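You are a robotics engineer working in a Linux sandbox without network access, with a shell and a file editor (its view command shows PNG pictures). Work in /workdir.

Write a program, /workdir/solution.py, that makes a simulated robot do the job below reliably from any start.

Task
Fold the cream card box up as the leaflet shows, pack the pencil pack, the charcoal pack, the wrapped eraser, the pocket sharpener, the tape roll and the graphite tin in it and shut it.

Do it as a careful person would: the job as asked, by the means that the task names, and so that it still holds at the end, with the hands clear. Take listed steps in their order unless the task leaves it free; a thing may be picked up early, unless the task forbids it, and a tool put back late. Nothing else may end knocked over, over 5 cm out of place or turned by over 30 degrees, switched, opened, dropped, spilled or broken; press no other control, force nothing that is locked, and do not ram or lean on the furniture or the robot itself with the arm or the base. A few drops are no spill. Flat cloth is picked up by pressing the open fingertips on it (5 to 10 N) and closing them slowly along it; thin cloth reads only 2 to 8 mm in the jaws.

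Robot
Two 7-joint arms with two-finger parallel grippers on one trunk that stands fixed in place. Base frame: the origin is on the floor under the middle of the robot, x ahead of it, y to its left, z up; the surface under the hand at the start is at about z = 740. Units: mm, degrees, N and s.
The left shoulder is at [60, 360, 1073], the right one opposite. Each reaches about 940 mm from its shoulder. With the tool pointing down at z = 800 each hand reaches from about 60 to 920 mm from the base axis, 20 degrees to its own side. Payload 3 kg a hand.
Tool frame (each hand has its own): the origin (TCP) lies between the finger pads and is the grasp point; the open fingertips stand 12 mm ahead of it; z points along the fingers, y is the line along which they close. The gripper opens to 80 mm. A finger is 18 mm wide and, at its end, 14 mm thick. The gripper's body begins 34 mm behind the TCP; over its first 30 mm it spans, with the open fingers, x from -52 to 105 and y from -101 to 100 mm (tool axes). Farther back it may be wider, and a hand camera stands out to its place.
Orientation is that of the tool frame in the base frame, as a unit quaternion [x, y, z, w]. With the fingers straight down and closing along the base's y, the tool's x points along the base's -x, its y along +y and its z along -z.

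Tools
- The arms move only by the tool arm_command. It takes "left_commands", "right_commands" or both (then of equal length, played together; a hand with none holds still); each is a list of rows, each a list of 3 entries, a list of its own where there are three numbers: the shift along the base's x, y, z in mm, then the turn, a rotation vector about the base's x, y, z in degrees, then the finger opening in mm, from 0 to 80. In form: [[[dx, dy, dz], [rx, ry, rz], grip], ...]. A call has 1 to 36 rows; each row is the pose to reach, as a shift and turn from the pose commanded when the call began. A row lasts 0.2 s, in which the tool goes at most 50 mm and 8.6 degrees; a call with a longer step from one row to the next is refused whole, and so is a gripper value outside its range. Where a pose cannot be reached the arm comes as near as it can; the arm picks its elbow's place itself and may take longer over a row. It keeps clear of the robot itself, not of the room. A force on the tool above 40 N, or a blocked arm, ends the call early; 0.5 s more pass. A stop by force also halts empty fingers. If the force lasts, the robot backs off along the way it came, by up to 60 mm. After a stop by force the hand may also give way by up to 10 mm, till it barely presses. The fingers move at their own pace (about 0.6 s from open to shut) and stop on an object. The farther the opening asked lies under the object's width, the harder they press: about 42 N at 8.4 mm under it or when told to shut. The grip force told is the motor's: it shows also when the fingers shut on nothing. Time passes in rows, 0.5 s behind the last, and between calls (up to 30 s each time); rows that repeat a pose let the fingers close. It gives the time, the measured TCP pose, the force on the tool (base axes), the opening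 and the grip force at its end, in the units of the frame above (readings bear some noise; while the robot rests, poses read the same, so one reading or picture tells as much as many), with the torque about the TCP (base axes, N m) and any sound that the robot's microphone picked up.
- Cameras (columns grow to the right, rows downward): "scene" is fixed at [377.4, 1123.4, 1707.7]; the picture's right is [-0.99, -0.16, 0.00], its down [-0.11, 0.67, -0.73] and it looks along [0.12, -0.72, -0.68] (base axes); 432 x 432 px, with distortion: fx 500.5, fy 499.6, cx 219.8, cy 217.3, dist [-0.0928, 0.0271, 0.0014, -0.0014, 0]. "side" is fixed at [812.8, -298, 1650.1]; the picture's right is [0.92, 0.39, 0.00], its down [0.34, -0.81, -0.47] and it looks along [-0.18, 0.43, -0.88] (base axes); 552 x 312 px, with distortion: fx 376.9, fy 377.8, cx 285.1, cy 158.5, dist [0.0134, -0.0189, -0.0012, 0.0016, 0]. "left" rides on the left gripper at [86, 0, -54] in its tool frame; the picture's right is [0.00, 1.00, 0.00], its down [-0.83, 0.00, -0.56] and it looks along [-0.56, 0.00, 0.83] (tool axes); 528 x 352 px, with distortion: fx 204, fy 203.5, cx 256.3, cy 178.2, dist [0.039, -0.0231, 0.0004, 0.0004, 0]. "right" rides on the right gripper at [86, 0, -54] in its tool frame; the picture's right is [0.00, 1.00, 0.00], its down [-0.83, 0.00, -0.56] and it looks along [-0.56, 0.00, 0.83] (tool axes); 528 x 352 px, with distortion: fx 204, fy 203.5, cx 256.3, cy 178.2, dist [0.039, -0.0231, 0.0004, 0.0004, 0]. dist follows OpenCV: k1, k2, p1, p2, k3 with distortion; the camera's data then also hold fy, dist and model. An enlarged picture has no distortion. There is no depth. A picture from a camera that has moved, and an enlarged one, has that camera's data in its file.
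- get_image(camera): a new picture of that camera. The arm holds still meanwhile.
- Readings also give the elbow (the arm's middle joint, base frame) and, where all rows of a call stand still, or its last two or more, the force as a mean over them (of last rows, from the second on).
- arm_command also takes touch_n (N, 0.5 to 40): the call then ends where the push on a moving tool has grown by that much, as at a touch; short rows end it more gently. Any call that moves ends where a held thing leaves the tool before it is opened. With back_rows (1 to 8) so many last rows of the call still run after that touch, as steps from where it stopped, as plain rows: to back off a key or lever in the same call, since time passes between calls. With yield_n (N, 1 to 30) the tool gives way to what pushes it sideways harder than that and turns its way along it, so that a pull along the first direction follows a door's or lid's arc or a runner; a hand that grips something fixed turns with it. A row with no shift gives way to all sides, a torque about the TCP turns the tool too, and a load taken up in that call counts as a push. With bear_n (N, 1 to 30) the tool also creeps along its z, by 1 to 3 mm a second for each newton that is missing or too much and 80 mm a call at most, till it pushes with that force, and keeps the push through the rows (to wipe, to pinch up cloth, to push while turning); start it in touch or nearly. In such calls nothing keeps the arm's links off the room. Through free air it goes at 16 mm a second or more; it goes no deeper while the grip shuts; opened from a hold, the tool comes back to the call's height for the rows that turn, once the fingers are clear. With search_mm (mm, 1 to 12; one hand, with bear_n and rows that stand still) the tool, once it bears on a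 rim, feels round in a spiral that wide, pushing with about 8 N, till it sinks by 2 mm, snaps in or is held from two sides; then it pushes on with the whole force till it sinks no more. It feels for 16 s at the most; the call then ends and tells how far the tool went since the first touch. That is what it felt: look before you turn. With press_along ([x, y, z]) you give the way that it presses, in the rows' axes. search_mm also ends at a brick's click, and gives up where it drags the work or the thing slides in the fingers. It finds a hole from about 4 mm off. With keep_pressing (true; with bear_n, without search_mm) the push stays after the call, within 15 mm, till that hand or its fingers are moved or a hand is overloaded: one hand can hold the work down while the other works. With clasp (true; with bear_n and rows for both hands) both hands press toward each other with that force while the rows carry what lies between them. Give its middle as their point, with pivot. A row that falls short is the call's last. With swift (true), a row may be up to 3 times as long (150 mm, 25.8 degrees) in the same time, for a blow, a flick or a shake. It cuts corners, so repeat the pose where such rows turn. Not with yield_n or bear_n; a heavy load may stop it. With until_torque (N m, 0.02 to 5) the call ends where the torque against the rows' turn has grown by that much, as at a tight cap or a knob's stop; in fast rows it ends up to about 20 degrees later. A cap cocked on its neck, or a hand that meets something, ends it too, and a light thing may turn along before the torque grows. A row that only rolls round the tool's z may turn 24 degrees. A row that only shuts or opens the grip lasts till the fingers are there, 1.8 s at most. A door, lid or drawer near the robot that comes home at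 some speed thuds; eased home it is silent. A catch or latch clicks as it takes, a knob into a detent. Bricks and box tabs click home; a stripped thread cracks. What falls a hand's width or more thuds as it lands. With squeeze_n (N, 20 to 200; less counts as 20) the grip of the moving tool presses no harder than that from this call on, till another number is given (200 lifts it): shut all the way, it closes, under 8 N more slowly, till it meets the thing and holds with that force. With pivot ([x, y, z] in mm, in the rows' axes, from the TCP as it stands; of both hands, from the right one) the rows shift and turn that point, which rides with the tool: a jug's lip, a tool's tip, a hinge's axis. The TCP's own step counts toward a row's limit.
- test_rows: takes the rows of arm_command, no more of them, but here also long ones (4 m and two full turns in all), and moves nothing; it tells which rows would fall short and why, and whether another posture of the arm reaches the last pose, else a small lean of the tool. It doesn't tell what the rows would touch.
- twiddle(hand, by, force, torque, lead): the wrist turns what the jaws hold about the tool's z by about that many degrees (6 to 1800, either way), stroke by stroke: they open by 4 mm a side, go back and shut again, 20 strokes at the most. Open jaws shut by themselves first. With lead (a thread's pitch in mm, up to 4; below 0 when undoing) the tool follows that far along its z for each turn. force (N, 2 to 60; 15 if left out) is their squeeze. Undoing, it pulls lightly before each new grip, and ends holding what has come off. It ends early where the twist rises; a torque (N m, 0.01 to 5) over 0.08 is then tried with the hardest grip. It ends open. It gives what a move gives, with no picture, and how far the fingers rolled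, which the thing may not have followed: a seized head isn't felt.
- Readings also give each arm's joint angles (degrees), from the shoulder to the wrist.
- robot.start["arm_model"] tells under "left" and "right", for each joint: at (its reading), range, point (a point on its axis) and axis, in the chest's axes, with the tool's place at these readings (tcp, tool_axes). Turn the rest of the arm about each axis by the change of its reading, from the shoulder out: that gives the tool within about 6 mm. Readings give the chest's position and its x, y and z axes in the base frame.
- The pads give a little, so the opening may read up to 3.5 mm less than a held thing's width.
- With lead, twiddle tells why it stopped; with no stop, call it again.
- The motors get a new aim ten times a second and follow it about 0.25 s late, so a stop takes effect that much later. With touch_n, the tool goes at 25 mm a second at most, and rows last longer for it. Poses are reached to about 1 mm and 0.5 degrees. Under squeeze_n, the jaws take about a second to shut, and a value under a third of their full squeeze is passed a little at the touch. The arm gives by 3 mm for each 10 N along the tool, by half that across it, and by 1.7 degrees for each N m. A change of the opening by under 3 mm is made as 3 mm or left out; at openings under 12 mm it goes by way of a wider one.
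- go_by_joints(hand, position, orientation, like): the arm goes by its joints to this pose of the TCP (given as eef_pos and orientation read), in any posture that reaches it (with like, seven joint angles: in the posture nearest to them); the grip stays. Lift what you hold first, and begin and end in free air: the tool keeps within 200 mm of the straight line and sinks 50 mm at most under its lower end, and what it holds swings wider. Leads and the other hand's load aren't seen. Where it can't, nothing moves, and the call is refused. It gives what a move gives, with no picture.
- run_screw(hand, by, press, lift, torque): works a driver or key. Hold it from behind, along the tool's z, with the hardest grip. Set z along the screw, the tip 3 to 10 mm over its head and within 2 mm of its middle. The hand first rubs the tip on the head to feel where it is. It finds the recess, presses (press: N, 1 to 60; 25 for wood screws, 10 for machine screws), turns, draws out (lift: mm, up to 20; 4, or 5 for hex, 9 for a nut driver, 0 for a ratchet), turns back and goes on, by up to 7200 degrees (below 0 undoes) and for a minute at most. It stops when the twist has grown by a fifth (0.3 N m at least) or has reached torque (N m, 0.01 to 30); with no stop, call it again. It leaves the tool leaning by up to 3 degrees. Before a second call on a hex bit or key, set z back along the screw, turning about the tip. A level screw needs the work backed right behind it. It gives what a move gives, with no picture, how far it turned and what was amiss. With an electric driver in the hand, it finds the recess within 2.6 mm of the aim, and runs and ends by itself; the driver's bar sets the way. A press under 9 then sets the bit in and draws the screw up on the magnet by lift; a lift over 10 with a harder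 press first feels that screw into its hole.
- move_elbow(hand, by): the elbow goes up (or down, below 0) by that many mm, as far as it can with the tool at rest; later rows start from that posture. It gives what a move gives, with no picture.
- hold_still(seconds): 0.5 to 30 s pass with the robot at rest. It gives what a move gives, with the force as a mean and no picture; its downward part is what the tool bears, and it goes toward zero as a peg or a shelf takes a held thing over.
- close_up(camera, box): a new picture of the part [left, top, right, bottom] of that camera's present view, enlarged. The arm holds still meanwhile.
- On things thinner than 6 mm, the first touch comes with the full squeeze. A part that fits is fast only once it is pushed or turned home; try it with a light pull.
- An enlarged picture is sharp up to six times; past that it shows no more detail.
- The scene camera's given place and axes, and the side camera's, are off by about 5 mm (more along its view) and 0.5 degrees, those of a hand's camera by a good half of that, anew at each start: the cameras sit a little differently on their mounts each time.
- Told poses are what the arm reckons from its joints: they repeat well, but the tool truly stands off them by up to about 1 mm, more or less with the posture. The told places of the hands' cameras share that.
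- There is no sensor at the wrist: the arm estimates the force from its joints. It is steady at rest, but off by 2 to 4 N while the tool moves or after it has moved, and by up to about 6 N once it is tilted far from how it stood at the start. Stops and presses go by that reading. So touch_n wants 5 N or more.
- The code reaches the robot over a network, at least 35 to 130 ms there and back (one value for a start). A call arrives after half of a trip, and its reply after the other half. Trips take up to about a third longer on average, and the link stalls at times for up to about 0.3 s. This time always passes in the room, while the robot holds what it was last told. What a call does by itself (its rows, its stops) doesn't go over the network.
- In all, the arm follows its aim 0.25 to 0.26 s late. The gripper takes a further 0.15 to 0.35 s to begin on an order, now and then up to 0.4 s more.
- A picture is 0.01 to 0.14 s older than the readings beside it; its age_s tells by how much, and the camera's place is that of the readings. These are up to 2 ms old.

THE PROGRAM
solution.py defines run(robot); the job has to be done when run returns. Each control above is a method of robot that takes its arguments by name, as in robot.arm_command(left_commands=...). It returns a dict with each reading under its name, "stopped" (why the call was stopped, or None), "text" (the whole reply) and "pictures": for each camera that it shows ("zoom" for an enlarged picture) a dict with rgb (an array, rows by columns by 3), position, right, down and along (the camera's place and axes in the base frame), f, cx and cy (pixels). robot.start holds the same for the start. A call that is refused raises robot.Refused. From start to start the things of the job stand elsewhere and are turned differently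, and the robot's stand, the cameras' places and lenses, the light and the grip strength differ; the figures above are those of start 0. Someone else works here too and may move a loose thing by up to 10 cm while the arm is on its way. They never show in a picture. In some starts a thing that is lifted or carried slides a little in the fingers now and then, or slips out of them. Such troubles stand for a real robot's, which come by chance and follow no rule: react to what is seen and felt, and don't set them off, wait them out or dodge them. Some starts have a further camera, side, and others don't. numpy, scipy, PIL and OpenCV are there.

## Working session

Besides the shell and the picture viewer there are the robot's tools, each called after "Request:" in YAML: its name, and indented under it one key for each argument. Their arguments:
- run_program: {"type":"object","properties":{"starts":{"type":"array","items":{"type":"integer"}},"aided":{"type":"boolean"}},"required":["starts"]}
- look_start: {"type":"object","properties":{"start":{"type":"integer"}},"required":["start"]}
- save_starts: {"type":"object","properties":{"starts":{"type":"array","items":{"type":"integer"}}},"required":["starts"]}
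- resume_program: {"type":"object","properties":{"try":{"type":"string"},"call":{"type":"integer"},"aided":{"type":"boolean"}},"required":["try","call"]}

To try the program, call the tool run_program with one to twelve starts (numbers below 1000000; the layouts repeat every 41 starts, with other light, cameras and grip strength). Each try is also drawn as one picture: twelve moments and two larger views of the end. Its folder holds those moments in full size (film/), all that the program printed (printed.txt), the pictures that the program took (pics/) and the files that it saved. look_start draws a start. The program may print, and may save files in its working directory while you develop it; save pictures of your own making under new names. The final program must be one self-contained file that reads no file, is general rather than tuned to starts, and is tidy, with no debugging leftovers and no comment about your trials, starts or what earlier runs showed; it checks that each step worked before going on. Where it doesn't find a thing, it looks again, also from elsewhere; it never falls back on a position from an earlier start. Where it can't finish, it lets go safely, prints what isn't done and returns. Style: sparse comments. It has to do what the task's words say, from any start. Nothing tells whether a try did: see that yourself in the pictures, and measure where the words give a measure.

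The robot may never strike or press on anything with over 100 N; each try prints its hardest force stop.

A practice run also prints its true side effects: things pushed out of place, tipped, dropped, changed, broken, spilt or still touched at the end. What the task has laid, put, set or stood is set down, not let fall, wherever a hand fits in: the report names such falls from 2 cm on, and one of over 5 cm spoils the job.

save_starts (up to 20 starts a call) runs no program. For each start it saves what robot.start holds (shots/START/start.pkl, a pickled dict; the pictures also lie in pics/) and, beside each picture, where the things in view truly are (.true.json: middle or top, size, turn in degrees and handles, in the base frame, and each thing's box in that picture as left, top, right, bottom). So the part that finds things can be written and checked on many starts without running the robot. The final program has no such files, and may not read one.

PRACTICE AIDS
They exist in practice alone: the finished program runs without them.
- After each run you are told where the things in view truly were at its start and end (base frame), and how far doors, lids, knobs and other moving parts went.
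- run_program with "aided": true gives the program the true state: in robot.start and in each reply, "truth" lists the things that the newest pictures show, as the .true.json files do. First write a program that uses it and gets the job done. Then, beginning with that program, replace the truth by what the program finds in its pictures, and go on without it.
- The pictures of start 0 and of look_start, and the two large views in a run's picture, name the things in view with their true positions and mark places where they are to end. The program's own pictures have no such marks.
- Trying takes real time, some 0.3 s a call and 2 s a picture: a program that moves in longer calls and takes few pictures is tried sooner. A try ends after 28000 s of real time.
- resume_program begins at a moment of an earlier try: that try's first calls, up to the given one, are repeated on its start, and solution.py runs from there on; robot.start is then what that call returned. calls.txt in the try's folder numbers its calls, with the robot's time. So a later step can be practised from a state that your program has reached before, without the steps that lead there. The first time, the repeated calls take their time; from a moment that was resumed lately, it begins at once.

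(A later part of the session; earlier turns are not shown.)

```bash
cd /workdir; cat topv.py off.py mk.py mont.py last.sh; cat exp/e7.py; ls runs | tr '\n' ' '; ls shots/0 shots/0/pics; python3 -c "
import json
print(json.dumps(json.load(open('shots/0/pics/000_scene.true.json')))[:3500])
print(open('shots/0/pics/000_left.json').read())
"; python3 -c "import cv2,scipy,numpy; print(cv2.__version__,scipy.__version__,numpy.__version__)"
```

```text
import numpy as np,pickle,cv2
def project(c,P):
    d=np.asarray(P,float)-c['position']; z=d@np.array(c['along']); x=d@np.array(c['right'])/z; y=d@np.array(c['down'])/z
    if 'dist' in c:
        k1,k2,p1,p2,k3=c['dist']; r=x*x+y*y; k=1+r*(k1+r*(k2+r*k3))
        x,y=x*k+2*p1*x*y+p2*(r+2*x*x),y*k+p1*(r+2*y*y)+2*p2*x*y
        x=np.where(r>2.6,1e3,x)
    return np.stack([np.where(z>1,c['f']*x+c['cx'],-9),c.get('fy',c['f'])*y+c['cy']],-1)
def top(c,x0,x1,y0,y1,s,z=740):
    X,Y=np.meshgrid(np.arange(x1,x0,-s),np.arange(y1,y0,-s),indexing='ij')
    uv=project(c,np.stack([X,Y,X*0+z],-1)).astype(np.float32)
    return cv2.remap(c['rgb'],uv[...,0],uv[...,1],cv2.INTER_LINEAR)
if __name__=='__main__':
    T=[]
    for s in range(40):
        c=pickle.load(open(f'shots/{s}/start.pkl','rb'))['pictures']['scene']
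        im=top(c,200,1100,-500,900,5)[...,::-1].copy()
        for x in (400,600,800,1000):
            for y in (-300,0,300,600): cv2.drawMarker(im,((900-y)//5,(1100-x)//5),(0,0,255),cv2.MARKER_CROSS,5)
        cv2.putText(im,str(s),(3,14),0,.5,(0,255,255),1); T.append(im)
    cv2.imwrite('/tmp/m.png',np.vstack([np.hstack(T[i:i+7]+[T[0]*0]*(7-len(T[i:i+7]))) for i in range(0,40,7)]))
"""offline import of the experiment library"""
import sys
STATE=''
for n in ['lib','model','kin','steps']:
    exec(open(f'/workdir/exp/{n}.py').read().replace("open('log.txt','w')","sys.stdout").replace("open('replies.txt','w')","None"))
class Fake(Bot):
    def __init__(s,x,y,yaw): s.o=V(x,y,740); s.R=Rz(yaw)
BOX={'Rs':90,'Ls':90,'RF':90,'LF':90,'RB':88,'LB':88,'fw':90,'wt':81,'iw':99}
"""mk.py exp [try call]: build solution.py from exp/lib.py, exp/model.py and exp/<exp>.py"""
import sys,pickle,base64,glob
st=''
if len(sys.argv)>2:
    d=glob.glob(f'runs/{sys.argv[2]}*')[0]
    st=base64.b64encode(pickle.load(open(d+'/states.pkl','rb'))[int(sys.argv[3])]).decode()
open('solution.py','w').write(f'STATE={st!r}\n'+''.join(open(f'exp/{n}.py').read() for n in ['lib','model','kin']+sys.argv[1].split(',')))
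import cv2,numpy as np,glob,sys
def mont(fs,cols,w,out='/tmp/m.png',label=True):
    ims=[]
    for f in fs:
        im=cv2.imread(f); h=int(w*im.shape[0]/im.shape[1]); im=cv2.resize(im,(w,h),interpolation=cv2.INTER_CUBIC if w>im.shape[1] else cv2.INTER_AREA)
        if label: cv2.putText(im,f.split('/')[-1][:-4],(4,16),0,0.5,(0,0,255),1,cv2.LINE_AA)
        ims.append(im)
    rows=[]
    for i in range(0,len(ims),cols):
        r=ims[i:i+cols]; H=max(x.shape[0] for x in r); row=np.zeros((H,w*cols,3),np.uint8)
        for j,x in enumerate(r): row[:x.shape[0],j*w:(j+1)*w]=x
        rows.append(row)
    cv2.imwrite(out,np.vstack(rows))
if __name__=='__main__':
    mont(sys.argv[3:],int(sys.argv[1]),int(sys.argv[2]))
R=$(ls -d /workdir/runs/* | tail -1); echo $R; cat $R/log.txt; tail -${1:-3} $R/printed.txt | cut -c1-300
def run(robot):
    b=Bot(robot)
    close2(b)
003_start2 004_start2 005_start2 006_start2 007_start2 008_start2 009_start2 010_start2 011_start2 012_start2 013_start2 014_start2 015_start2 016_start2 017_start2 018_start2 019_start2 020_start2 021_start2 022_start2 023_start2 024_start2 025_start2 026_start2 027_start2 028_start2 029_start2 030_start2 031_start2 032_start2 033_start2 034_start2 035_start2 036_start2 037_start2 038_start2 039_start2 040_start2 041_start2 042_start2 043_start2 044_start2 045_start2 046_start2 047_start2 048_start2 049_start2 050_start2 051_start2 052_start2 053_start2 054_start2 055_start2 056_start2 057_start2 shots/0:
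pics
start.pkl

shots/0/pics:
000_left.json
000_left.png
000_left.true.json
000_right.json
000_right.png
000_right.true.json
000_scene.json
000_scene.png
000_scene.true.json
000_side.json
000_side.png
000_side.true.json
{"time_s": 0.0, "things": [{"name": "cream card box", "centre": [589.0, 243.0, 741.0], "size": [203.0, 153.0, 3.0], "yaw": 46.0, "tilt": 0, "foot_top_z": [740.0, 743.0], "box": [146, 221, 242, 288]}, {"name": "pencil pack", "centre": [607.0, -140.0, 753.0], "size": [135.0, 28.0, 17.0], "yaw": -106.0, "tilt": 0, "foot_top_z": [745.0, 762.0], "box": [199, 154, 225, 177]}, {"name": "cream card box inside", "top": [588.0, 245.0, 743.0], "size": [176.0, 116.0], "yaw": 46.0}, {"name": "charcoal pack", "centre": [550.0, -114.0, 753.0], "size": [100.0, 26.0, 17.0], "yaw": -106.0, "tilt": 0, "foot_top_z": [745.0, 762.0], "box": [219, 157, 239, 175]}, {"name": "wrapped eraser", "centre": [502.0, -61.0, 753.0], "size": [46.0, 24.0, 16.0], "yaw": -106.0, "tilt": 0, "foot_top_z": [745.0, 761.0], "box": [235, 174, 248, 188]}, {"name": "pocket sharpener", "centre": [476.0, -153.0, 755.0], "size": [40.0, 28.0, 20.0], "yaw": -106.0, "tilt": 0, "foot_top_z": [745.0, 765.0], "box": [247, 157, 260, 170]}, {"name": "tape roll", "centre": [441.0, -43.0, 754.0], "size": [46.0, 44.0, 18.0], "yaw": -106.0, "tilt": 0, "foot_top_z": [745.0, 763.0], "box": [253, 179, 269, 194]}, {"name": "graphite tin", "centre": [414.0, -136.0, 754.0], "size": [40.0, 40.0, 19.0], "yaw": -106.0, "tilt": 0, "foot_top_z": [745.0, 764.0], "box": [266, 162, 279, 175]}, {"name": "cream card box back wall", "centre": [517.0, 313.0, 741.0], "moves": "turns", "axis": [0.69, 0.72, 0.0], "pivot": [534.0, 296.0, 741.0], "now": -0.0, "shut_open": [90.0, 0.0], "box": [179, 252, 254, 301]}, {"name": "cream card box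 right side", "centre": [676.0, 334.0, 741.0], "moves": "turns", "axis": [0.72, -0.69, 0.0], "pivot": [659.0, 317.0, 741.0], "now": 0.0, "shut_open": [90.0, 0.0], "box": [131, 253, 178, 297]}, {"name": "cream card box right back ear", "centre": [603.0, 403.0, 741.0], "handles": [[586.0, 413.0, 741.0]], "moves": "turns", "axis": [0.69, 0.72, 0.0], "pivot": [623.0, 385.0, 741.0], "now": 0.0, "shut_open": [90.0, 0.0], "box": [163, 288, 190, 309]}, {"name": "goods tray", "centre": [516.0, -115.0, 746.0], "size": [230.0, 280.0, 12.0], "yaw": -106.0, "tilt": 0, "foot_top_z": [740.0, 752.0], "box": [191, 147, 293, 206]}, {"name": "cream card box front wall", "centre": [662.0, 174.0, 741.0], "moves": "turns", "axis": [-0.69, -0.72, 0.0], "pivot": [645.0, 191.0, 741.0], "now": -0.0, "shut_open": [90.0, 0.0], "box": [137, 211, 208, 252]}, {"name": "cream card box right front ear", "centre": [750.0, 264.0, 741.0], "handles": [[763.0, 245.0, 741.0]], "moves": "turns", "axis": [-0.69, -0.72, 0.0], "pivot": [729.0, 284.0, 741.0], "now": -0.0, "shut_open": [90.0, 0.0], "box": [125, 241, 146, 261]}, {"name": "cream card box lid", "centre": [448.0, 378.0, 741.0], "moves": "turns", "axis": [0.69, 0.72, 0.0], "pivot": [500.0, 329.0, 741.0], "now": 0.0, "shut_open": [90.0, 0.0], "box": [191, 263, 291, 339]}, {"name": "cream card box wall top", "centre": [681.0, 156.0, 741.0], "moves": "turns", "axis": [-0.69, -0.72, 0.0], "pivot": [679.0, 158.0, 741.0], "now": -0.0, "shut_open": [90.0, 0.0], "box": [137, 211, 197, 241]}]}
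{"position": [508.6, 304.5, 1033.8], "right": [0.0001, 1.0, 0.0001], "down": [0.8279, -0.0001, 0.5608], "along": [0.5608, 0.0, -0.8279], "f": 204.0, "cx": 256.3, "cy": 178.2, "fy": 203.5, "dist": [0.039, -0.0231, 0.0004, 0.0004, 0], "model": "radial", "age_s": 0.032}
4.12.0 1.16.1 2.3.5
```

```bash
cd /workdir; for r in 034 037 047 048 050 054 057; do echo == $r; cut -c1-210 runs/${r}_start2/log.txt | head -50; done
```

```text
== 034
  6 press      L[-120.    -0.9  150.3][0.8 0.7 0.6] R[55.5  0.7  3.4][ 6.5 -2.6 28.3] box[-0.1  1.   1. ]0/0 
  8 table      L[-111.7   -0.1    2.2][-3.4 -0.1  5. ] R[55.4  0.7  3.4][ 6.  -2.2 28.1] box[-0.1  1.   1. ]0/0 
  9 pre        L[-108.6    0.     2.1][-13.2  -0.4   5.5] R[55.4  0.9  3.4][ 6.8 -2.5 28.3] box[-0.1  1.   1. ]0/0 
 10 pre        L[-108.6    0.     2.1][-13.2  -0.5   5.4] R[55.4  0.9  3.4][ 6.8 -2.4 28.3] box[-0.1  1.   1. ]0/0 
 11 pre        L[-108.5    0.1    2.1][-16.8  -0.3   5.7] R[55.4  0.9  3.4][ 7.  -2.4 28.5] box[-0.1  1.   1. ]0/0 
 12 lifted     L[-95.5   0.6  34.5][-15.4  -0.6   9.6] R[55.6  1.   3.4][ 7.1 -2.4 28.3] box[-0.1  1.   1. ]0/0 Ls=44.4
 13 rel        L[-118.6   -0.4   75.6][0.1 0.9 0.1] R[55.5  0.9  3.4][ 6.8 -2.4 28.4] box[-0.1  1.   1. ]0/0 Ls=20.1
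 16 over       L[-86.3   0.4  26.2][-3.2  0.9  3.4] R[55.1  1.   3.4][ 5.7 -1.9 27.9] box[-1.1  0.9  1. ]0/0 Ls=133.9
 17 o138       L[-84.9   0.7  24.9][-5.   0.2  6.6] R[55.1  1.1  3.4][ 5.8 -1.8 27.9] box[-1.1  0.9  1. ]0/0 Ls=136.8 LB=-4.1 LF=-4.2
 18 o144       L[-82.4   0.7  22.1][-6.6  0.2 10. ] R[55.1  1.1  3.4][ 5.8 -1.7 27.7] box[-1.1  0.9  1. ]0/0 Ls=142.5 LB=-16.2 LF=-16.2
 19 o149       L[-80.5   0.7  19.7][-10.3   1.   13.5] R[55.1  1.1  3.4][ 5.7 -1.5 27.5] box[-1.1  0.9  1. ]0/0 Ls=147.4 LB=-28.5 LF=-28.5
 20 o153       L[-78.3   0.5  16.2][-10.    3.2  10.8] R[55.1  1.1  3.4][ 5.9 -1.8 28.2] box[-1.1  0.9  1. ]0/0 Ls=153.6 LB=-52.2 LF=-52.3
 21 o155       L[-77.1   0.6  14.3][-9.   6.8  9.7] R[55.1  1.1  3.4][ 5.9 -1.9 28.2] box[-1.1  0.9  1. ]1/0 Ls=157.1 LB=-65.4 LF=-62.9
 22 o155       L[-77.1   0.5  14.3][-9.   6.7  9.8] R[55.1  1.   3.4][ 6.  -1.9 28.1] box[-1.1  0.9  1. ]1/0 Ls=157.1 LB=-65.4 LF=-62.9
 23 held       L[-77.1   0.4  14.3][-8.9  6.5  9.8] R[55.1  1.   3.4][ 6. -2. 28.] box[-1.1  0.9  1. ]1/0 Ls=157.1 LB=-65.4 LF=-62.9
 24 rel        L[-139.7   -0.3   69.5][ 1.1  0.4 -1.2] R[55.   1.   3.4][ 5.2 -1.5 27.4] box[-1.1  0.9  1. ]1/0 Ls=93.0 LB=-36.0 LF=-34.3
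 31 press      L[-55.4   0.8   4.3][-5.5 -1.6 29.8] R[120.1  -0.6 149.8][-0.   0.7 -1. ] box[1.  0.1 1. ]0/0 Ls=93.0 LB=-36.0 LF=-34.3
 33 table      L[-55.3   0.8   4.3][-5.3 -1.4 29.7] R[112.4  -0.6   1.5][2.8 1.2 3. ] box[1.  0.1 1. ]0/0 Ls=93.0 LB=-36.0 LF=-34.3
 34 pre        L[-55.3   0.8   4.3][-5.6 -1.1 29.3] R[108.9  -0.2   1. ][14.4 -1.2  5.6] box[1.  0.1 1. ]0/0 Ls=93.0 LB=-36.0 LF=-34.3
 35 lifted     L[-55.6   0.9   4.3][-6.1 -0.9 29.1] R[95.6  0.7 33.3][14.3 -1.6  6.2] box[0. 0. 1.]0/0 Rs=43.6 Ls=93.0 LB=-36.0 LF=-34.3
 36 rel        L[-55.5   0.9   4.3][-5.8 -1.2 29.9] R[118.1  -0.4  76. ][-0.5  1.  -1. ] box[0. 0. 1.]0/0 Ls=93.0 Rs=19.2 LB=-36.0 LF=-34.3
 39 over       L[-55.2   1.    4.3][-4.8 -0.9 29.6] R[86.7  0.4 26.3][3.7 2.8 2.7] box[1.  0.1 1. ]0/0 Rs=131.8 Ls=93.0 LB=-35.9 LF=-34.3
 40 o138       L[-55.3   1.    4.3][-5.2 -0.8 29.4] R[84.3  0.4 24.7][5.8 1.4 3.6] box[1.  0.1 1. ]0/0 Rs=136.3 Ls=93.0 RB=-3.2 RF=-3.2 LB=-35.9 LF=-34.3
 41 o144       L[-55.3   1.    4.3][-5.2 -0.6 29.3] R[82.   0.6 22. ][7.7 0.2 6.4] box[1.  0.1 1. ]0/0 Rs=141.6 Ls=93.0 RB=-14.0 RF=-14.0 LB=-35.9 LF=-34.3
 42 o149       L[-55.4   1.    4.3][-5.2 -0.5 29.2] R[80.   0.6 19.3][10.2  1.5 10.4] box[0.9 1.1 1. ]0/0 Rs=146.4 Ls=93.0 RB=-26.6 RF=-26.6 LB=-35.9 LF=-34.3
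 43 o153       L[-55.4   1.    4.3][-5.3 -0.6 29.3] R[78.4  0.6 16.9][11.   1.2 10.1] box[0.9 1.1 1. ]0/0 Rs=151.1 Ls=93.0 RB=-43.5 RF=-43.5 LB=-35.9 LF=-34.3
 44 o155       L[-55.4   1.    4.3][-5.3 -0.8 29.3] R[76.9  0.4 13.5][8.5 3.2 7.8] box[0.9 1.1 1. ]0/0 Rs=156.8 Ls=93.0 RB=-64.6 RF=-63.6 LB=-35.9 LF=-34.3
 45 o155       L[-55.4   1.    4.3][-5.3 -0.8 29.4] R[76.9  0.4 13.7][7.7 4.  6.3] box[1.  0.1 1. ]0/0 Rs=156.6 Ls=93.0 RB=-64.7 RF=-63.7 LB=-35.9 LF=-34.3
 46 held       L[-55.4   1.    4.3][-5.3 -0.9 29.4] R[76.9  0.3 13.7][7.6 3.9 6.2] box[1.  0.1 1. ]0/0 Rs=156.6 Ls=93.0 RB=-64.7 RF=-63.7 LB=-35.9 LF=-34.3
 47 rel        L[-55.2   1.    4.3][-5.  -0.9 28.7] R[140.   -0.9  69.5][ 0.4 -1.1 -0.4] box[1.  0.1 1. ]0/0 Ls=93.0 Rs=92.5 LB=-35.9 RB=-35.4 LF=-34.3 RF=-34.8
 51 end        L[-55.7   0.4 149.2][-0.1  1.2  1. ] R[139.1  -0.3 149.7][-0.7 -0.5 -1.5] box[0. 0. 1.]0/0 Ls=93.0 Rs=92.5 RB=-35.4 RF=-34.8 LB=-35.9 LF=-34.3
== 037
 88 slid       L[-101.6    0.    27.8][1.5 0.6 1.9] R[362.8 -76.9 199.3][-0.7  1.  -0.8] box[0. 0. 2.]0/0 Ls=89.8 LB=86.3 LF=85.7 RB=86.2
     q [4, 26, -1, 135, 2, 19, -2] [272, 348, 1321] [8, -3, 23, 141, 2, 41, -55] [115, -320, 1392]
 89 slid       L[-101.9    0.4   27.9][ 1.3 -0.5  0.4] R[   0.2 -370.9  199.3][ 0.6  1.1 -0.9] box[-1.  -0.3  2. ]-0/0 Ls=90.0 LB=86.3 LF=85.6 RB=86.0
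     q [33, 18, -15, 151, 22, 12, 72] [219, 283, 1347] [8, -3, 23, 141, 2, 41, -55] [115, -320, 1392]
 91 free       L[-101.4    0.6  127.1][-0.4 -0.9 -0.4] R[   0.4 -370.9  199.2][ 1.1  0.9 -0.7] box[-0.3  1.   2. ]-0/0 Ls=89.9 LB=86.3 LF=85.6 RB=86.0
     like [-22.8  18.3  15.  125.9  -7.8  36.7 -17.2]
     q [-22, 18, 14, 126, -8, 37, -17] [230, 406, 1348] [8, -3, 23, 141, 2, 41, -55] [115, -320, 1392]
     like [ 27.4  49.5  15.   73.2 -13.3  59.  119.2]
     q [-22, 18, 14, 126, -8, 37, -17] [230, 406, 1348] [30, 49, 12, 73, -11, 58, 118] [305, -201, 1220]
 98 press      L[  0.5 200.2   3.1][-1.7 -1.8 21.2] R[ 124.8 -112.9  130.5][-0.  -0.8 -0.6] box[0. 0. 2.]-0/0 Lw=0.2 RF=-34.7 RB=86.0 LB=86.3
101 grip       L[  0.5 200.2   3.1][-1.9 -1.8 21.3] R[ 124.2 -112.8   28.3][ 1.5  1.  -0.7] box[0. 0. 2.]-0/0 RF=-29.7 Rs=90.5 Lw=0.2
   >> right hand out of reach, approached as far as the arm can: row 5 (row 5: joint 7 at its end (1 is at the shoulder); short by 5.0 mm and 6.0 degrees)
102 halt       L[  1.4 199.    3. ][-1.3 -4.9 21.4] R[  99.  -119.7   30.1][ 2.4 -2.5  2.3] box[ 0.3 -1.   2. ]-0/0 lid=0.4 RF=3.3 bw=-0.5 fw=1.1
     q [-18, 35, 9, 123, -13, 23, -14] [301, 424, 1284] [82, 84, -71, 74, 78, 73, 118] [184, -58, 1081]
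== 047
141 sq20       L[-34.1 200.5  99.6][ 0.4 -1.9  0.8] R[ 27.7 -72.7  16.3][ 0.9  0.1 -1.4] box[1.7 1.5 2. ]-0/0 iw=109.6 fw=90.0 wt=70.4 RF=89.6 Rs=90.1 Lw=0.2
       9.2 21.8
142 3          L[-34.2 200.4  99.7][ 0.4 -1.9  0.8] R[ 27.9 -72.3  16.3][-0.2 -1.5  3.8] box[1.7 1.5 2. ]-0/0 iw=109.6 fw=90.0 wt=70.5 RF=89.6 Rs=90.1 Lw=0.2
       9.2 21.9
143 6          L[-34.3 200.4  99.7][ 0.4 -1.9  0.8] R[ 28.3 -71.5  16.2][ 0.2 -1.5  8.2] box[2.6 1.7 2. ]-0/0 iw=109.5 fw=90.0 wt=70.6 RF=89.6 Rs=90.1 Lw=0.2
       9.2 21.9
144 9          L[-34.4 200.2  99.9][ 0.4 -1.9  0.8] R[ 28.4 -71.3  16.2][-2.  -5.7 14.2] box[2.4 2.7 2. ]-0/0 iw=109.2 fw=90.0 wt=70.9 RF=89.6 Rs=90.1 Lw=0.2
       9.2 22.1
145 12         L[-34.4 200.2  99.9][ 0.3 -1.9  0.9] R[ 28.8 -70.8  15.8][-1.4 -5.3 17.9] box[2.4 2.7 2. ]-0/0 iw=104.7 fw=89.9 wt=75.6 RF=89.6 Rs=90.1 Lw=0.2
       9.5 22.7
   >> heard: click, click
146 15         L[-34.5 200.2 100. ][ 0.4 -1.9  0.8] R[ 28.8 -70.8  15.3][-2.7 -7.5 22.4] box[2.4 2.7 2. ]-0/0 iw=100.1 fw=90.4 wt=80.4 RF=89.8 Rs=90.1 Lw=0.2
       9.5 22.7
147 17         L[-34.5 200.2 100. ][ 0.3 -2.   0.7] R[ 29.  -70.   12.8][-2.  -5.4 21.7] box[2.1 3.7 2. ]-0/0 iw=99.8 fw=89.9 wt=80.7 RF=89.6 Rs=90.1 Lw=0.2
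       9.5 22.9
148 back       L[-34.1 200.4  99.6][ 0.2 -2.   0.8] R[ 27.7 -72.6  12.6][ 0.7  1.  -0.8] box[0.7 1.2 2. ]-0/0 fw=89.6 iw=99.6 wt=80.9 RF=89.6 Rs=90.1 Lw=0.2
       9.5 22.6
149 open       L[-34.1 200.5  99.6][ 0.2 -2.   0.7] R[ 27.7 -72.6  12.5][ 0.7  1.  -1. ] box[0.7 1.2 2. ]-0/0 fw=89.5 iw=98.5 wt=80.5 RF=89.6 Rs=90.1 Lw=0.2
       30.3 0.0
150 up         L[-34.1 200.5  99.5][ 0.2 -1.9  0.7] R[ 28.  -72.9  69.1][ 1.  -0.  -0.7] box[0.7 1.2 2. ]-0/0 wt=80.5 iw=98.5 fw=89.5 RF=89.6 Rs=90.1 Lw=0.2
       30.3 0.0
== 048
154 pinch      L[-33.3 260.  219.9][ 0.5 -1.2  0.4] R[  0.1 -73.2  25.2][ 1.9  0.9 -0.7] box[-0.3  1.   2. ]-0/0 wt=80.3 iw=100.1 fw=89.6 RF=89.6 Rs=90.1 Ls=90.1 RB=85.9 LB=86.1
155 slid       L[  1.9 363.7 219.8][ 0.7 -1.2  0.6] R[  0.5 -73.5  25.5][ 0.3  1.2 -0.9] box[0. 0. 2.]-0/0 wt=80.2 iw=100.2 fw=89.6 RF=89.6 Rs=90.1 Ls=90.1 RB=85.9 LB=86.1 bw=-0.2
     q [-28, 8, 14, 125, -4, 46, -27] [177, 400, 1376] [32, 38, 14, 112, -16, 31, -109] [268, -206, 1272]
158 free       L[  2.1 363.7 219.8][ 0.8 -1.3  0.2] R[ -0.1 -73.7 120.1][ 0.1  0.9 -2. ] box[0. 0. 2.]-0/0 wt=79.9 iw=99.1 fw=89.5 Ls=90.1 Rs=90.1 LB=86.1 RB=85.9 bw=-0.2
     stage room 99 17 gap 103 None 2 [-28.   8.  14. 125.  -4.  46. -27.] [-25.  12.  45. 149. -21.  24. -66.]
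163 grip       L[  2.  363.7 220. ][ 0.3 -0.8  0.3] R[  47.  -334.2   10.3][ 1.1  0.1 -0.8] box[0. 0. 2.]-0/0 fw=89.5 wt=79.9 iw=99.1 Lw=0.2
pencil pack 26.9
164 over       L[  1.9 364.  220. ][ 0.6 -0.7  0.3] R[ 0.  45.6 83.2][ 0.8  0.7 -1.2] box[0. 0. 2.]-0/0 RB=85.9 LB=86.1 bw=-0.2 wt=79.9 Rs=90.1 Ls=90.1 iw=99.1 fw=89.5
166 down       L[  1.9 363.7 220. ][ 0.5 -0.8  0.4] R[-0.5 45.9  7.8][1.5 0.5 0.7] box[0. 0. 1.]-0/0 RB=85.9 LB=86.1 Rs=90.1 Ls=90.1 iw=99.1 wt=79.9 fw=89.5
   at [ 0.2 45.6 11. ] 165.0
     stage room 99 17 gap 103 None 2 [-28.   8.  14. 125.  -4.  46. -27.] [  5.  16.  15. 138.  -9.  27. -77.]
173 grip       L[  2.  363.7 220. ][ 0.9 -1.2  0.9] R[ 105.5 -311.9   11.3][ 1.3 -0.1 -0.7] box[0. 0. 1.]-0/0 RF=89.6 fw=89.5 wt=79.9 iw=99.1
charcoal pack 24.8
174 over       L[  1.8 363.9 220. ][ 0.1 -1.2 -0.1] R[-0.2 46.3 83.5][ 0.  -0.5 -0.1] box[0. 0. 1.]-0/0 RB=85.9 LB=86.1 wt=79.9 Rs=90.1 Ls=90.1 iw=99.1 fw=89.5
176 down       L[  1.9 363.7 220. ][ 0.2 -1.2  0. ] R[ 0.  45.5 25.9][0.6 0.4 1.7] box[0. 0. 1.]-0/0 RB=85.9 LB=86.1 Rs=90.1 Ls=90.1 iw=99.1 wt=79.9 fw=89.5
   at [ 1.2 45.9 28. ] 165.0
     stage room 99 24 gap 179 None 1 [-28.   8.  14. 125.  -4.  46. -27.] [  1.  23.  15. 126. -11.  32.   9.]
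183 grip       L[  2.  363.7 220. ][-0.  -1.2  0.6] R[ 177.3 -314.7   11. ][ 0.7 -0.5  1.3] box[0. 0. 1.]-0/0 RF=89.6 fw=89.5 wt=79.9 iw=99.1
wrapped eraser 42.8
184 over       L[  1.6 363.9 220. ][-0.3 -1.4  0.5] R[-38.3 -40.6  83.4][ 1.6 -1.1 -0.8] box[0. 0. 1.]-0/0 wt=79.9 iw=99.1 fw=89.5 Ls=90.1 RF=89.6 LB=86.1 Rs=90.1
186 down       L[  1.8 363.5 220. ][ 0.1 -1.5  0.7] R[-37.6 -40.4   9.2][0.7 0.7 3.3] box[0. 0. 1.]-0/0 iw=99.1 fw=89.5 wt=79.9 Ls=90.1 RF=89.6 LB=86.1 Rs=90.1
   at [-36.9 -39.9  11. ] 165.0
     stage room 99 25 gap 187 None 1 [-28.   8.  14. 125.  -4.  46. -27.] [ 11.  24.  15. 124. -11.  33.  19.]
193 grip       L[  2.1 363.4 219.9][ 0.5 -0.9  0.9] R[ 130.  -233.4   11.2][ 0.1  1.6 -0.8] box[0. 0. 1.]-0/0 fw=89.5 wt=79.9 iw=99.1 Rs=90.1
pocket sharpener 39.4
194 over       L[  2.  363.6 220.2][ 0.6 -1.2  1.3] R[ 37.8 -39.9  83.3][ 0.3 -0.2 -1. ] box[0. 0. 1.]-0/0 wt=79.9 iw=99.1 fw=89.5 Rs=90.1 RB=85.9 Ls=90.1 LB=86.1
196 down       L[  2.1 363.6 220.1][ 1.5 -0.6  1. ] R[ 38.6 -39.1   9. ][0.3 1.  3.6] box[0. 0. 1.]-0/0 iw=99.1 fw=89.5 wt=79.9 Rs=90.1 RB=85.9 Ls=90.1 LB=86.1
   at [ 39.5 -39.1  13. ] 165.0
     stage room 99 31 gap 140 None 1 [-28.   8.  13. 125.  -4.  46. -27.] [  2.  31.  15. 112. -13.  38.  10.]
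203 grip       L[  2.  363.5 220. ][ 0.7 -0.6  1.6] R[ 233.6 -282.2   11. ][-0.4  0.7 -0.1] box[0. 0. 1.]-0/0 Lw=0.2 fw=89.5 Rs=90.1 wt=79.9
tape roll 45.6
204 over       L[  1.8 363.7 220. ][ 1.5 -1.1 -0.1] R[-38.2   3.4  83.7][ 0.6 -1.7 -0.3] box[0. 0. 1.]-0/0 Ls=90.1 wt=79.9 iw=99.1 LB=86.1 fw=89.5 RB=85.9 Rs=90.1
206 down       L[  2.  363.5 220. ][ 1.5 -1.  -0.1] R[-37.4   2.8   9.2][ 1.4 -0.5  2.8] box[0. 0. 1.]-0/0 Ls=90.1 LB=86.1 iw=99.1 fw=89.5 wt=79.9 RB=85.9 Rs=90.1
   at [-36.9   2.5  12. ] 165.0
     stage room 99 32 gap 151 None 1 [-28.   8.  13. 125.  -4.  46. -27.] [ 11.  33.  15. 110. -13.  39.  19.]
213 grip       L[  2.2 363.3 219.9][ 0.6 -1.3  2. ] R[ 185.2 -199.4   11.1][ 1.2  0.  -0.4] box[0. 0. 1.]-0/0 Rs=90.1 fw=89.5 wt=79.9 iw=99.1 RB=85.9
graphite tin 38.4
214 over       L[  1.9 363.6 219.9][ 0.5 -0.9  1.2] R[37.2  4.6 83.4][-0.4 -0.3 -0.5] box[0. 0. 1.]-0/0 Rs=90.1 wt=79.9 RB=85.9 iw=99.1 fw=89.5 LB=86.1 Ls=90.1
216 down       L[  1.9 363.6 220. ][ 1.2 -1.3  0.9] R[37.9  4.8  9. ][ 0.3 -0.1  2.6] box[0. 0. 1.]-0/0 Rs=90.1 RB=85.9 iw=99.1 fw=89.5 wt=79.9 LB=86.1 Ls=90.1
   at [39.2  4.3 12. ] 165.0
== 050
239 free       L[  0.3 304.7 163.3][ 1.8 -0.6  0.7] R[ -0.1 -73.8  24.5][ 1.4 -1.1  1.6] box[0. 0. 2.]-0/0 iw=100.1 wt=80.3 fw=89.6 RF=89.6 LF=89.6 flap=1.5 Rs=90.1 Ls=90.1
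     lid state 41.6 0.2 [  1.3 165.   80. ]
     stage room 31 99 gap 30 1 None [-34.  23.  15. 114.  34.  76. -51.] [  33.   38.   13.  113.  -16.   30. -108.]
243 pinch      L[ -0.  224.7 133.4][2.1 0.  0.1] R[ -0.  -73.9  24.4][ 0.4 -0.5  2.2] box[0. 0. 2.]-0/0 iw=100.3 wt=80.2 fw=89.6 RF=89.6 LF=89.6 lid=-0.2 Rs=90.1
244 f25.0      L[  0.3 240.6 112.2][ 1.  -0.7  2.9] R[  0.  -73.9  24.4][-0.   0.8  0.8] box[0. 0. 2.]-0/0 flap=23.5 iw=100.3 wt=80.1 fw=89.6 RF=89.6 LF=89.6 lid=0.4 Rs=90.1
     lid state 32.6 0.4 [  1.4 176.4  66. ]
2.7 [0.08, -0.09, -0.11]
245 f50.0      L[  0.2 252.5  87.5][ 0.3 -0.1  1.8] R[  0.1 -74.1  24.5][0.3 1.5 0.3] box[0. 0. 2.]-0/0 flap=49.0 iw=100.4 wt=80.1 fw=89.6 RF=89.6 LF=89.6 lid=0.4 Rs=90.1
     lid state 24.0 0.4 [  1.3 184.6  50. ]
2.7 [0.06, 0.07, -0.21]
246 f75.0      L[  0.7 248.8  87.2][-0.   0.5  1.9] R[  0.5 -74.2  24.5][ 0.1  0.  -0.3] box[ 1.2 -0.7  2. ]-0/0 flap=74.1 iw=100.5 wt=79.9 fw=89.6 RF=89.6 LF=89.6 lid=0.4 Rs=90.1
     lid state 24.0 0.4 [  1.3 184.6  50. ]
2.7 [0.05, 0.2, 0.08]
247 f100       L[  0.4 245.5  86.1][-0.2 -2.6  1.1] R[  0.6 -74.1  24.5][ 1.   1.7 -0.2] box[ 1.2 -0.7  2. ]-0/0 flap=99.5 iw=100.7 wt=79.7 fw=89.6 lid=0.3 RF=89.6 LF=89.6 Rs=90.1
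     lid state 24.0 0.3 [  1.3 184.6  50. ]
2.7 [-0.08, 0.2, -0.28]
     q [25, 20, -22, 136, -56, 33, 40] [234, 312, 1345] [33, 38, 13, 113, -16, 30, -108] [267, -204, 1272]
249 back       L[  0.1 216.5 136.2][0.5 0.4 0.2] R[  0.6 -74.1  24.5][ 0.2 -1.1  0.5] box[ 1.2 -0.7  2. ]-0/0 flap=59.3 iw=100.8 wt=79.6 fw=89.9 RF=89.6 LF=89.6 Rs=90.1
252 rel        L[ -0.5 203.1 206. ][ 0.2 -0.7  0. ] R[  0.7 -74.   24.5][0.2 1.  0.4] box[ 1.2 -0.7  2. ]-0/0 iw=100.8 wt=79.6 fw=89.8 flap=56.0 Rs=90.1 Ls=90.1 RB=86.2
     lid state 39.6 0.1 [  0.6 167.9  77. ]
== 054
     lid state (old) (37.4, 0)
266 top        L[-116.6  199.2  100.3][ 0.5  1.9 -0.2] R[ 91.6 190.2 111.6][1.2 2.4 0.8] box[-2. -1.  2.]-1/0 Lw=12.1 Rw=107.5 flap=55.8 lid=-0.8 RB=86.1 LB=86.1 bw=38.1 Rs=90.0
     q [-17, 55, 6, 81, 61, 86, -82] [355, 440, 1188] [65, 70, -47, 58, 19, 60, 45] [247, -97, 1126]
269 side       L[-115.6  199.4  100.3][ 1.8  2.4 -0.5] R[137.  199.3 100.6][ 1.2 -1.2 -1. ] box[ 1. -0.  2.]0/0 Lw=11.7 Rw=57.2 flap=55.8 lid=-1.3 LB=86.1 RB=86.1 bw=38.4 Ls=90.1
271 d12        L[-117.   199.2  100. ][-1.6  2.7  0.2] R[ 85.5 199.2 100. ][ 6.9 -0.   0.1] box[0. 0. 2.]0/0 Lw=11.2 Rw=117.4 flap=55.8 lid=0.7 RB=86.1 LB=86.1 bw=36.3 Rs=90.0
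272 26         L[-116.6  199.4  100.2][-0.6  2.  -0.6] R[ 85.5 194.6 105.5][ 5.3  0.3 -0.8] box[0. 0. 2.]0/0 Rw=121.6 Lw=11.6 flap=55.8 lid=-0.6 RB=86.1 LB=86.1 bw=37.7 Rs=90.0
273 d28        L[-117.3  199.8  100.2][-1.4  3.  -1.3] R[ 70.2 195.5 105.6][7.9 0.4 0.1] box[-1.  1.  2.]0/0 Rw=141.4 Lw=11.9 flap=55.8 lid=-1.1 RB=86.1 LB=86.1 bw=38.2 Rs=90.0
   >> stopped in row 2 (right hand): the held thing left the tool; the commanded pose is now the measured one
275 16         L[-116.8  199.2  100.9][ 2.   1.8 -1.4] R[ 69.9 195.6 105.1][ 4.1  0.6 -2.5] box[-2. -1.  3.]-1/1 Rw=156.8 Lw=12.4 flap=55.8 lid=-1.5 RB=86.0 LB=86.1 bw=38.9 Ls=90.1
276 n5         L[-117.8  199.6  100.7][ 0.9  1.8 -0.9] R[ 69.  198.7 101.8][ 3.9 -0.5  0.2] box[-1.  1.  2.]0/0 Rw=157.6 Lw=11.6 flap=55.8 lid=-1.6 RB=86.0 LB=86.1 bw=38.8 Ls=90.1
277 shut       L[-117.4  199.4  100.8][ 0.2  1.7 -0.6] R[ 69.5 198.  101.2][ 4.4  0.5 -0.6] box[-2. -1.  3.]-1/1 Rw=172.0 Lw=12.7 flap=55.8 lid=-1.8 RB=86.0 LB=86.1 bw=39.1 Ls=90.1
5.4
     lid state 40.0 -1.8
279 top        L[-91.5 191.2 111.5][ 0.2 -0.4  0.3] R[ 69.3 198.2 101.4][ 1.6 -0.3 -1.6] box[-1. -3.  5.]-1/2 Rw=172.0 Lw=110.0 flap=55.8 lid=1.0 LB=86.1 RB=86.0 bw=35.7 Ls=90.1
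     q [59, 46, -50, 116, 26, 19, 9] [249, 166, 1256] [13, 75, 20, 53, 70, 68, -70] [371, -261, 1080]
282 side       L[-137.2  198.6  100.3][ 2.4  3.3 -0.1] R[ 69.1 198.2 101.5][ 0.8 -0.5 -1.1] box[-2. -2.  4.]-1/2 Rw=172.0 Lw=58.6 flap=55.8 lid=0.9 RB=86.0 bw=36.1 LB=86.1 Rs=90.0
284 d12        L[-87.  199.4  99.1][-2.7  3.   0.8] R[ 70.2 198.5 101.7][ 4.8 -0.9 -0.9] box[-2. -2.  4.]-1/2 Rw=172.0 Lw=118.2 flap=55.8 lid=1.4 LB=86.1 RB=86.0 bw=35.8 Ls=90.0
285 26         L[-85.9 195.5 104.7][-0.6  3.4 -1.3] R[ 69.9 198.4 101.9][ 4.6 -0.4 -1.3] box[-2. -1.  4.]-1/2 Lw=123.9 Rw=172.0 flap=55.8 lid=0.7 LB=86.1 RB=86.0 bw=36.5 Ls=90.0
286 d28        L[-70.  195.2 105.1][-2.1  2.   1.3] R[ 70.6 198.7 101.9][ 5.5 -0.6 -0.9] box[-2. -1.  4.]-1/1 Lw=143.5 Rw=172.0 flap=55.8 LB=86.1 RB=86.0 bw=37.3 Ls=90.0
287 16         L[-70.4 195.1 104.5][-1.3  3.1  0.8] R[ 70.  197.9 102.4][ 5.  -1.6 -0.3] box[-1. -1.  3.]-1/1 Lw=155.6 Rw=172.0 lid=-1.7 flap=55.8 LB=86.1 RB=86.0 bw=38.5 Ls=90.0
288 n5         L[-69.9 198.4 101.1][-0.6  1.3  1.3] R[ 70.2 198.8 101.8][ 4.  -0.7 -0.3] box[-2. -1.  4.]-1/1 Lw=157.3 Rw=172.0 lid=-0.3 flap=55.8 LB=86.1 RB=86.0 bw=37.3 Ls=90.0
289 shut       L[-69.4 198.  101. ][-1.   2.   0.9] R[ 70.  198.2 101.3][3.7 0.  0.5] box[-2. -1.  3.]0/1 Lw=172.0 Rw=172.0 lid=-2.5 flap=55.8 LB=86.1 RB=86.0 bw=39.0 Ls=90.0
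6.1
     lid state 40.8 -2.5
291 open       L[-68.6 198.3 101.4][1.4 2.5 1.1] R[ 68.7 198.5 101.3][ 2.8  0.3 -0.1] box[ 1. -1.  2.]1/0 Rw=136.5 Lw=138.3 flap=55.8 lid=-0.6 RB=86.0 LB=86.1 bw=35.2 Rs=90.0
294 out        L[-141.9  195.6  105. ][3.4 3.6 0.2] R[141.3 195.4 105.1][ 0.7 -0.3 -1.7] box[2. 1. 1.]-1/0 Rw=103.6 Lw=99.7 flap=55.8 lid=-0.5 RB=86.0 LB=86.0 bw=37.2 Ls=90.0
     lid state 37.0 -0.5
== 057
319 rel        L[ -1.  105.1 118.5][ 2.7 -0.6  0.5] R[  0.1 -83.2  38.1][ 0.1 -1.3 -1.6] box[0. 0. 1.]-0/0 lid=34.4 wt=79.4 fw=89.5 iw=99.6 flap=55.7 Lw=99.5 Rw=103.4 bw=57.4
     lid state 57.6 34.4
     stage room 21 99 gap 118 1 None [-23.  21.  15. 125.  41.  62. -52.] [ 41.  39.   2. 116. 134.  42.  19.]
     q [-24, 21, 16, 125, 40, 62, -52] [241, 416, 1339] [41, 39, 2, 116, 134, 42, 19] [258, -186, 1266]
322 staged     L[  0.2 123.7 126.1][ 2.2 -0.4  0.6] R[  0.1 -83.2  38.1][ 0.5 -0.9 -1.2] box[0. 0. 1.]-0/0 wt=79.4 fw=89.5 iw=99.6 lid=33.6 flap=55.7 Rw=103.4 Lw=99.5 bw=62.3
323 c50        L[ 0.6 53.3 65.8][1.8 1.1 1.1] R[  0.2 -83.5  38.1][ 0.4 -1.8 -1.1] box[0. 0. 1.]-0/0 wt=79.4 fw=89.5 iw=99.6 lid=49.7 bw=90.5 RB=90.0 LB=90.0 flap=55.7
324 c67        L[ 0.7 47.1 59.3][0.8 2.8 2. ] R[  0.  -83.9  38.1][ 0.6 -2.4 -1. ] box[ 0.3 -1.   1. ]-0/0 wt=79.4 fw=89.5 iw=99.6 lid=65.8 bw=90.5 flap=55.7 RB=90.0 LB=90.0
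326 away       L[ 0.6 46.6 59.2][ 1.  -0.   2.6] R[  0.2 -96.6  85.2][-0.1 -2.8 -1.1] box[-0.7 -1.2  1. ]-0/0 flap=55.7 lid=65.7 bw=90.5 wt=79.4 fw=89.5 iw=99.6 RB=90.0 LB=90.0
327 t-83       L[ 0.6 46.7 59.3][0.8 0.6 3. ] R[  0.2 -89.6  84.9][-0.  -2.9 -1.4] box[-0.7 -1.2  1. ]-0/0 flap=58.2 lid=65.6 bw=90.4 wt=79.4 fw=89.5 iw=99.6 RB=89.9 LB=89.9
328 t-74       L[ 0.7 46.7 59.3][1.  1.4 2.8] R[  0.1 -80.9  81. ][ 0.7 -2.7 -1.6] box[-0.7 -1.2  1. ]-0/0 flap=71.6 wt=79.4 lid=65.8 bw=90.3 fw=89.5 iw=99.6 RB=89.8 LB=89.8
329 t-65       L[ 0.7 47.6 59.7][0.7 3.2 3.6] R[  0.  -73.3  77.7][ 0.9 -4.8 -0.7] box[ 0.3 -1.   1. ]-0/0 flap=88.1 wt=79.4 lid=66.4 bw=89.3 iw=99.6 fw=89.5 RB=89.5 LB=89.5
330 t-56       L[ 0.8 48.3 59.6][1.5 4.4 2.7] R[  0.  -64.8  76.9][-1.  -6.8  0.1] box[ 0.3 -1.   1. ]-0/0 flap=104.2 wt=79.4 lid=68.9 bw=87.3 iw=99.6 fw=89.5 RB=89.4 LB=89.4
332 d73        L[ 0.6 46.8 56.2][-0.6  5.8  2.9] R[  0.2 -66.1  67.4][-0.5 -6.3 -0.7] box[-0.7 -1.2  1. ]-0/0 flap=107.8 wt=79.4 lid=75.6 bw=86.8 iw=99.6 fw=89.5 RB=89.4 LB=89.4
333 d79        L[ 0.5 46.2 53.7][0.4 7.6 5.1] R[ -0.  -66.5  57.4][-0.6 -8.  -1.4] box[-0.7 -1.2  1. ]-0/0 wt=79.4 flap=113.1 iw=99.6 fw=89.5 lid=81.3 bw=86.2 RB=89.3 LB=89.3
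334 off        L[ 0.5 43.9 52.9][0.2 1.7 2.7] R[  0.  -96.4  62.8][ 1.4  0.2 -0.1] box[-1.2 -3.4  1. ]-0/0 wt=79.4 flap=92.7 lid=81.2 bw=87.0 fw=89.5 iw=99.6 RB=89.4 LB=89.4
336 c95        L[ 1.2 42.1 45.4][-2.2  1.3  9.3] R[ -0.2 -96.4  62.8][ 1.3  0.  -0.1] box[ 0.1 -4.1  1. ]-0/0 wt=79.4 lid=95.1 bw=87.6 fw=89.5 iw=99.6 flap=84.6 RB=89.4 LB=89.4
337 left up    L[  0.2 133.2 145.5][ 1.4 -1.2 -0.2] R[ -0.1 -96.4  62.7][ 1.4 -0.2 -0.5] box[ 0.1 -4.1  1. ]-0/0 wt=79.4 fw=89.5 iw=99.6 flap=84.6 lid=95.1 bw=87.5 Rw=103.0 Lw=99.2
339 press      L[  0.1 133.2 145.4][ 1.7 -1.4  0.1] R[  0.3 -55.9  51.6][-0.8 -1.1 -0.3] box[ 0.1 -4.1  1. ]-0/0 wt=79.4 iw=99.6 flap=84.6 fw=89.5 lid=95.1 Rw=103.0 Lw=99.2 Rs=90.0
341 free       L[  0.3 133.3 145.4][ 1.6 -1.6 -0.5] R[ -0.2 -55.9 149.1][ 2.  -2.4 -1.6] box[ 0.1 -4.1  1. ]-0/0 wt=79.4 lid=95.1 iw=99.6 fw=89.5 flap=84.6 bw=87.5 RB=89.4 LB=89.4
344 later      L[  0.3 133.3 145.4][ 1.6 -1.6 -0.5] R[ -0.2 -55.9 149.1][ 2.  -2.4 -1.6] box[ 0.1 -4.1  1. ]-0/0 wt=79.4 lid=95.1 iw=99.6 fw=89.5 flap=84.6 bw=87.5 RB=89.4 LB=89.4
```

```bash
cd /workdir; python3 mont.py 4 480 $(for s in 0 3 7 12 18 25; do echo shots/$s/pics/000_left.png shots/$s/pics/000_right.png; done); cp /tmp/m.png /tmp/m1.png; for r in 034 037 047 048 050 054 057; do echo $r $(ls runs/${r}_start2/pics/*.png | xargs -n1 basename | tr '\n' ' '); done
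```

```text
034 000_left.png 000_right.png 000_scene.png 000_side.png 002_left.png 036_right.png 066_left.png 067_right.png 068_scene.png
037 135_scene.png
047
048 203_right.png 204_scene.png 215_right.png 225_right.png 237_right.png 247_right.png 258_right.png 269_right.png 271_right.png
050 294_left.png 308_left.png
054 333_right.png 342_right.png 347_left.png 354_left.png 358_left.png 359_right.png 360_scene.png
057 392_left.png 396_right.png 402_right.png 406_right.png 412_right.png 415_right.png 416_scene.pngls: cannot access 'runs/047_start2/pics/*.png': No such file or directory
basename: missing operand
Try 'basename --help' for more information.
```

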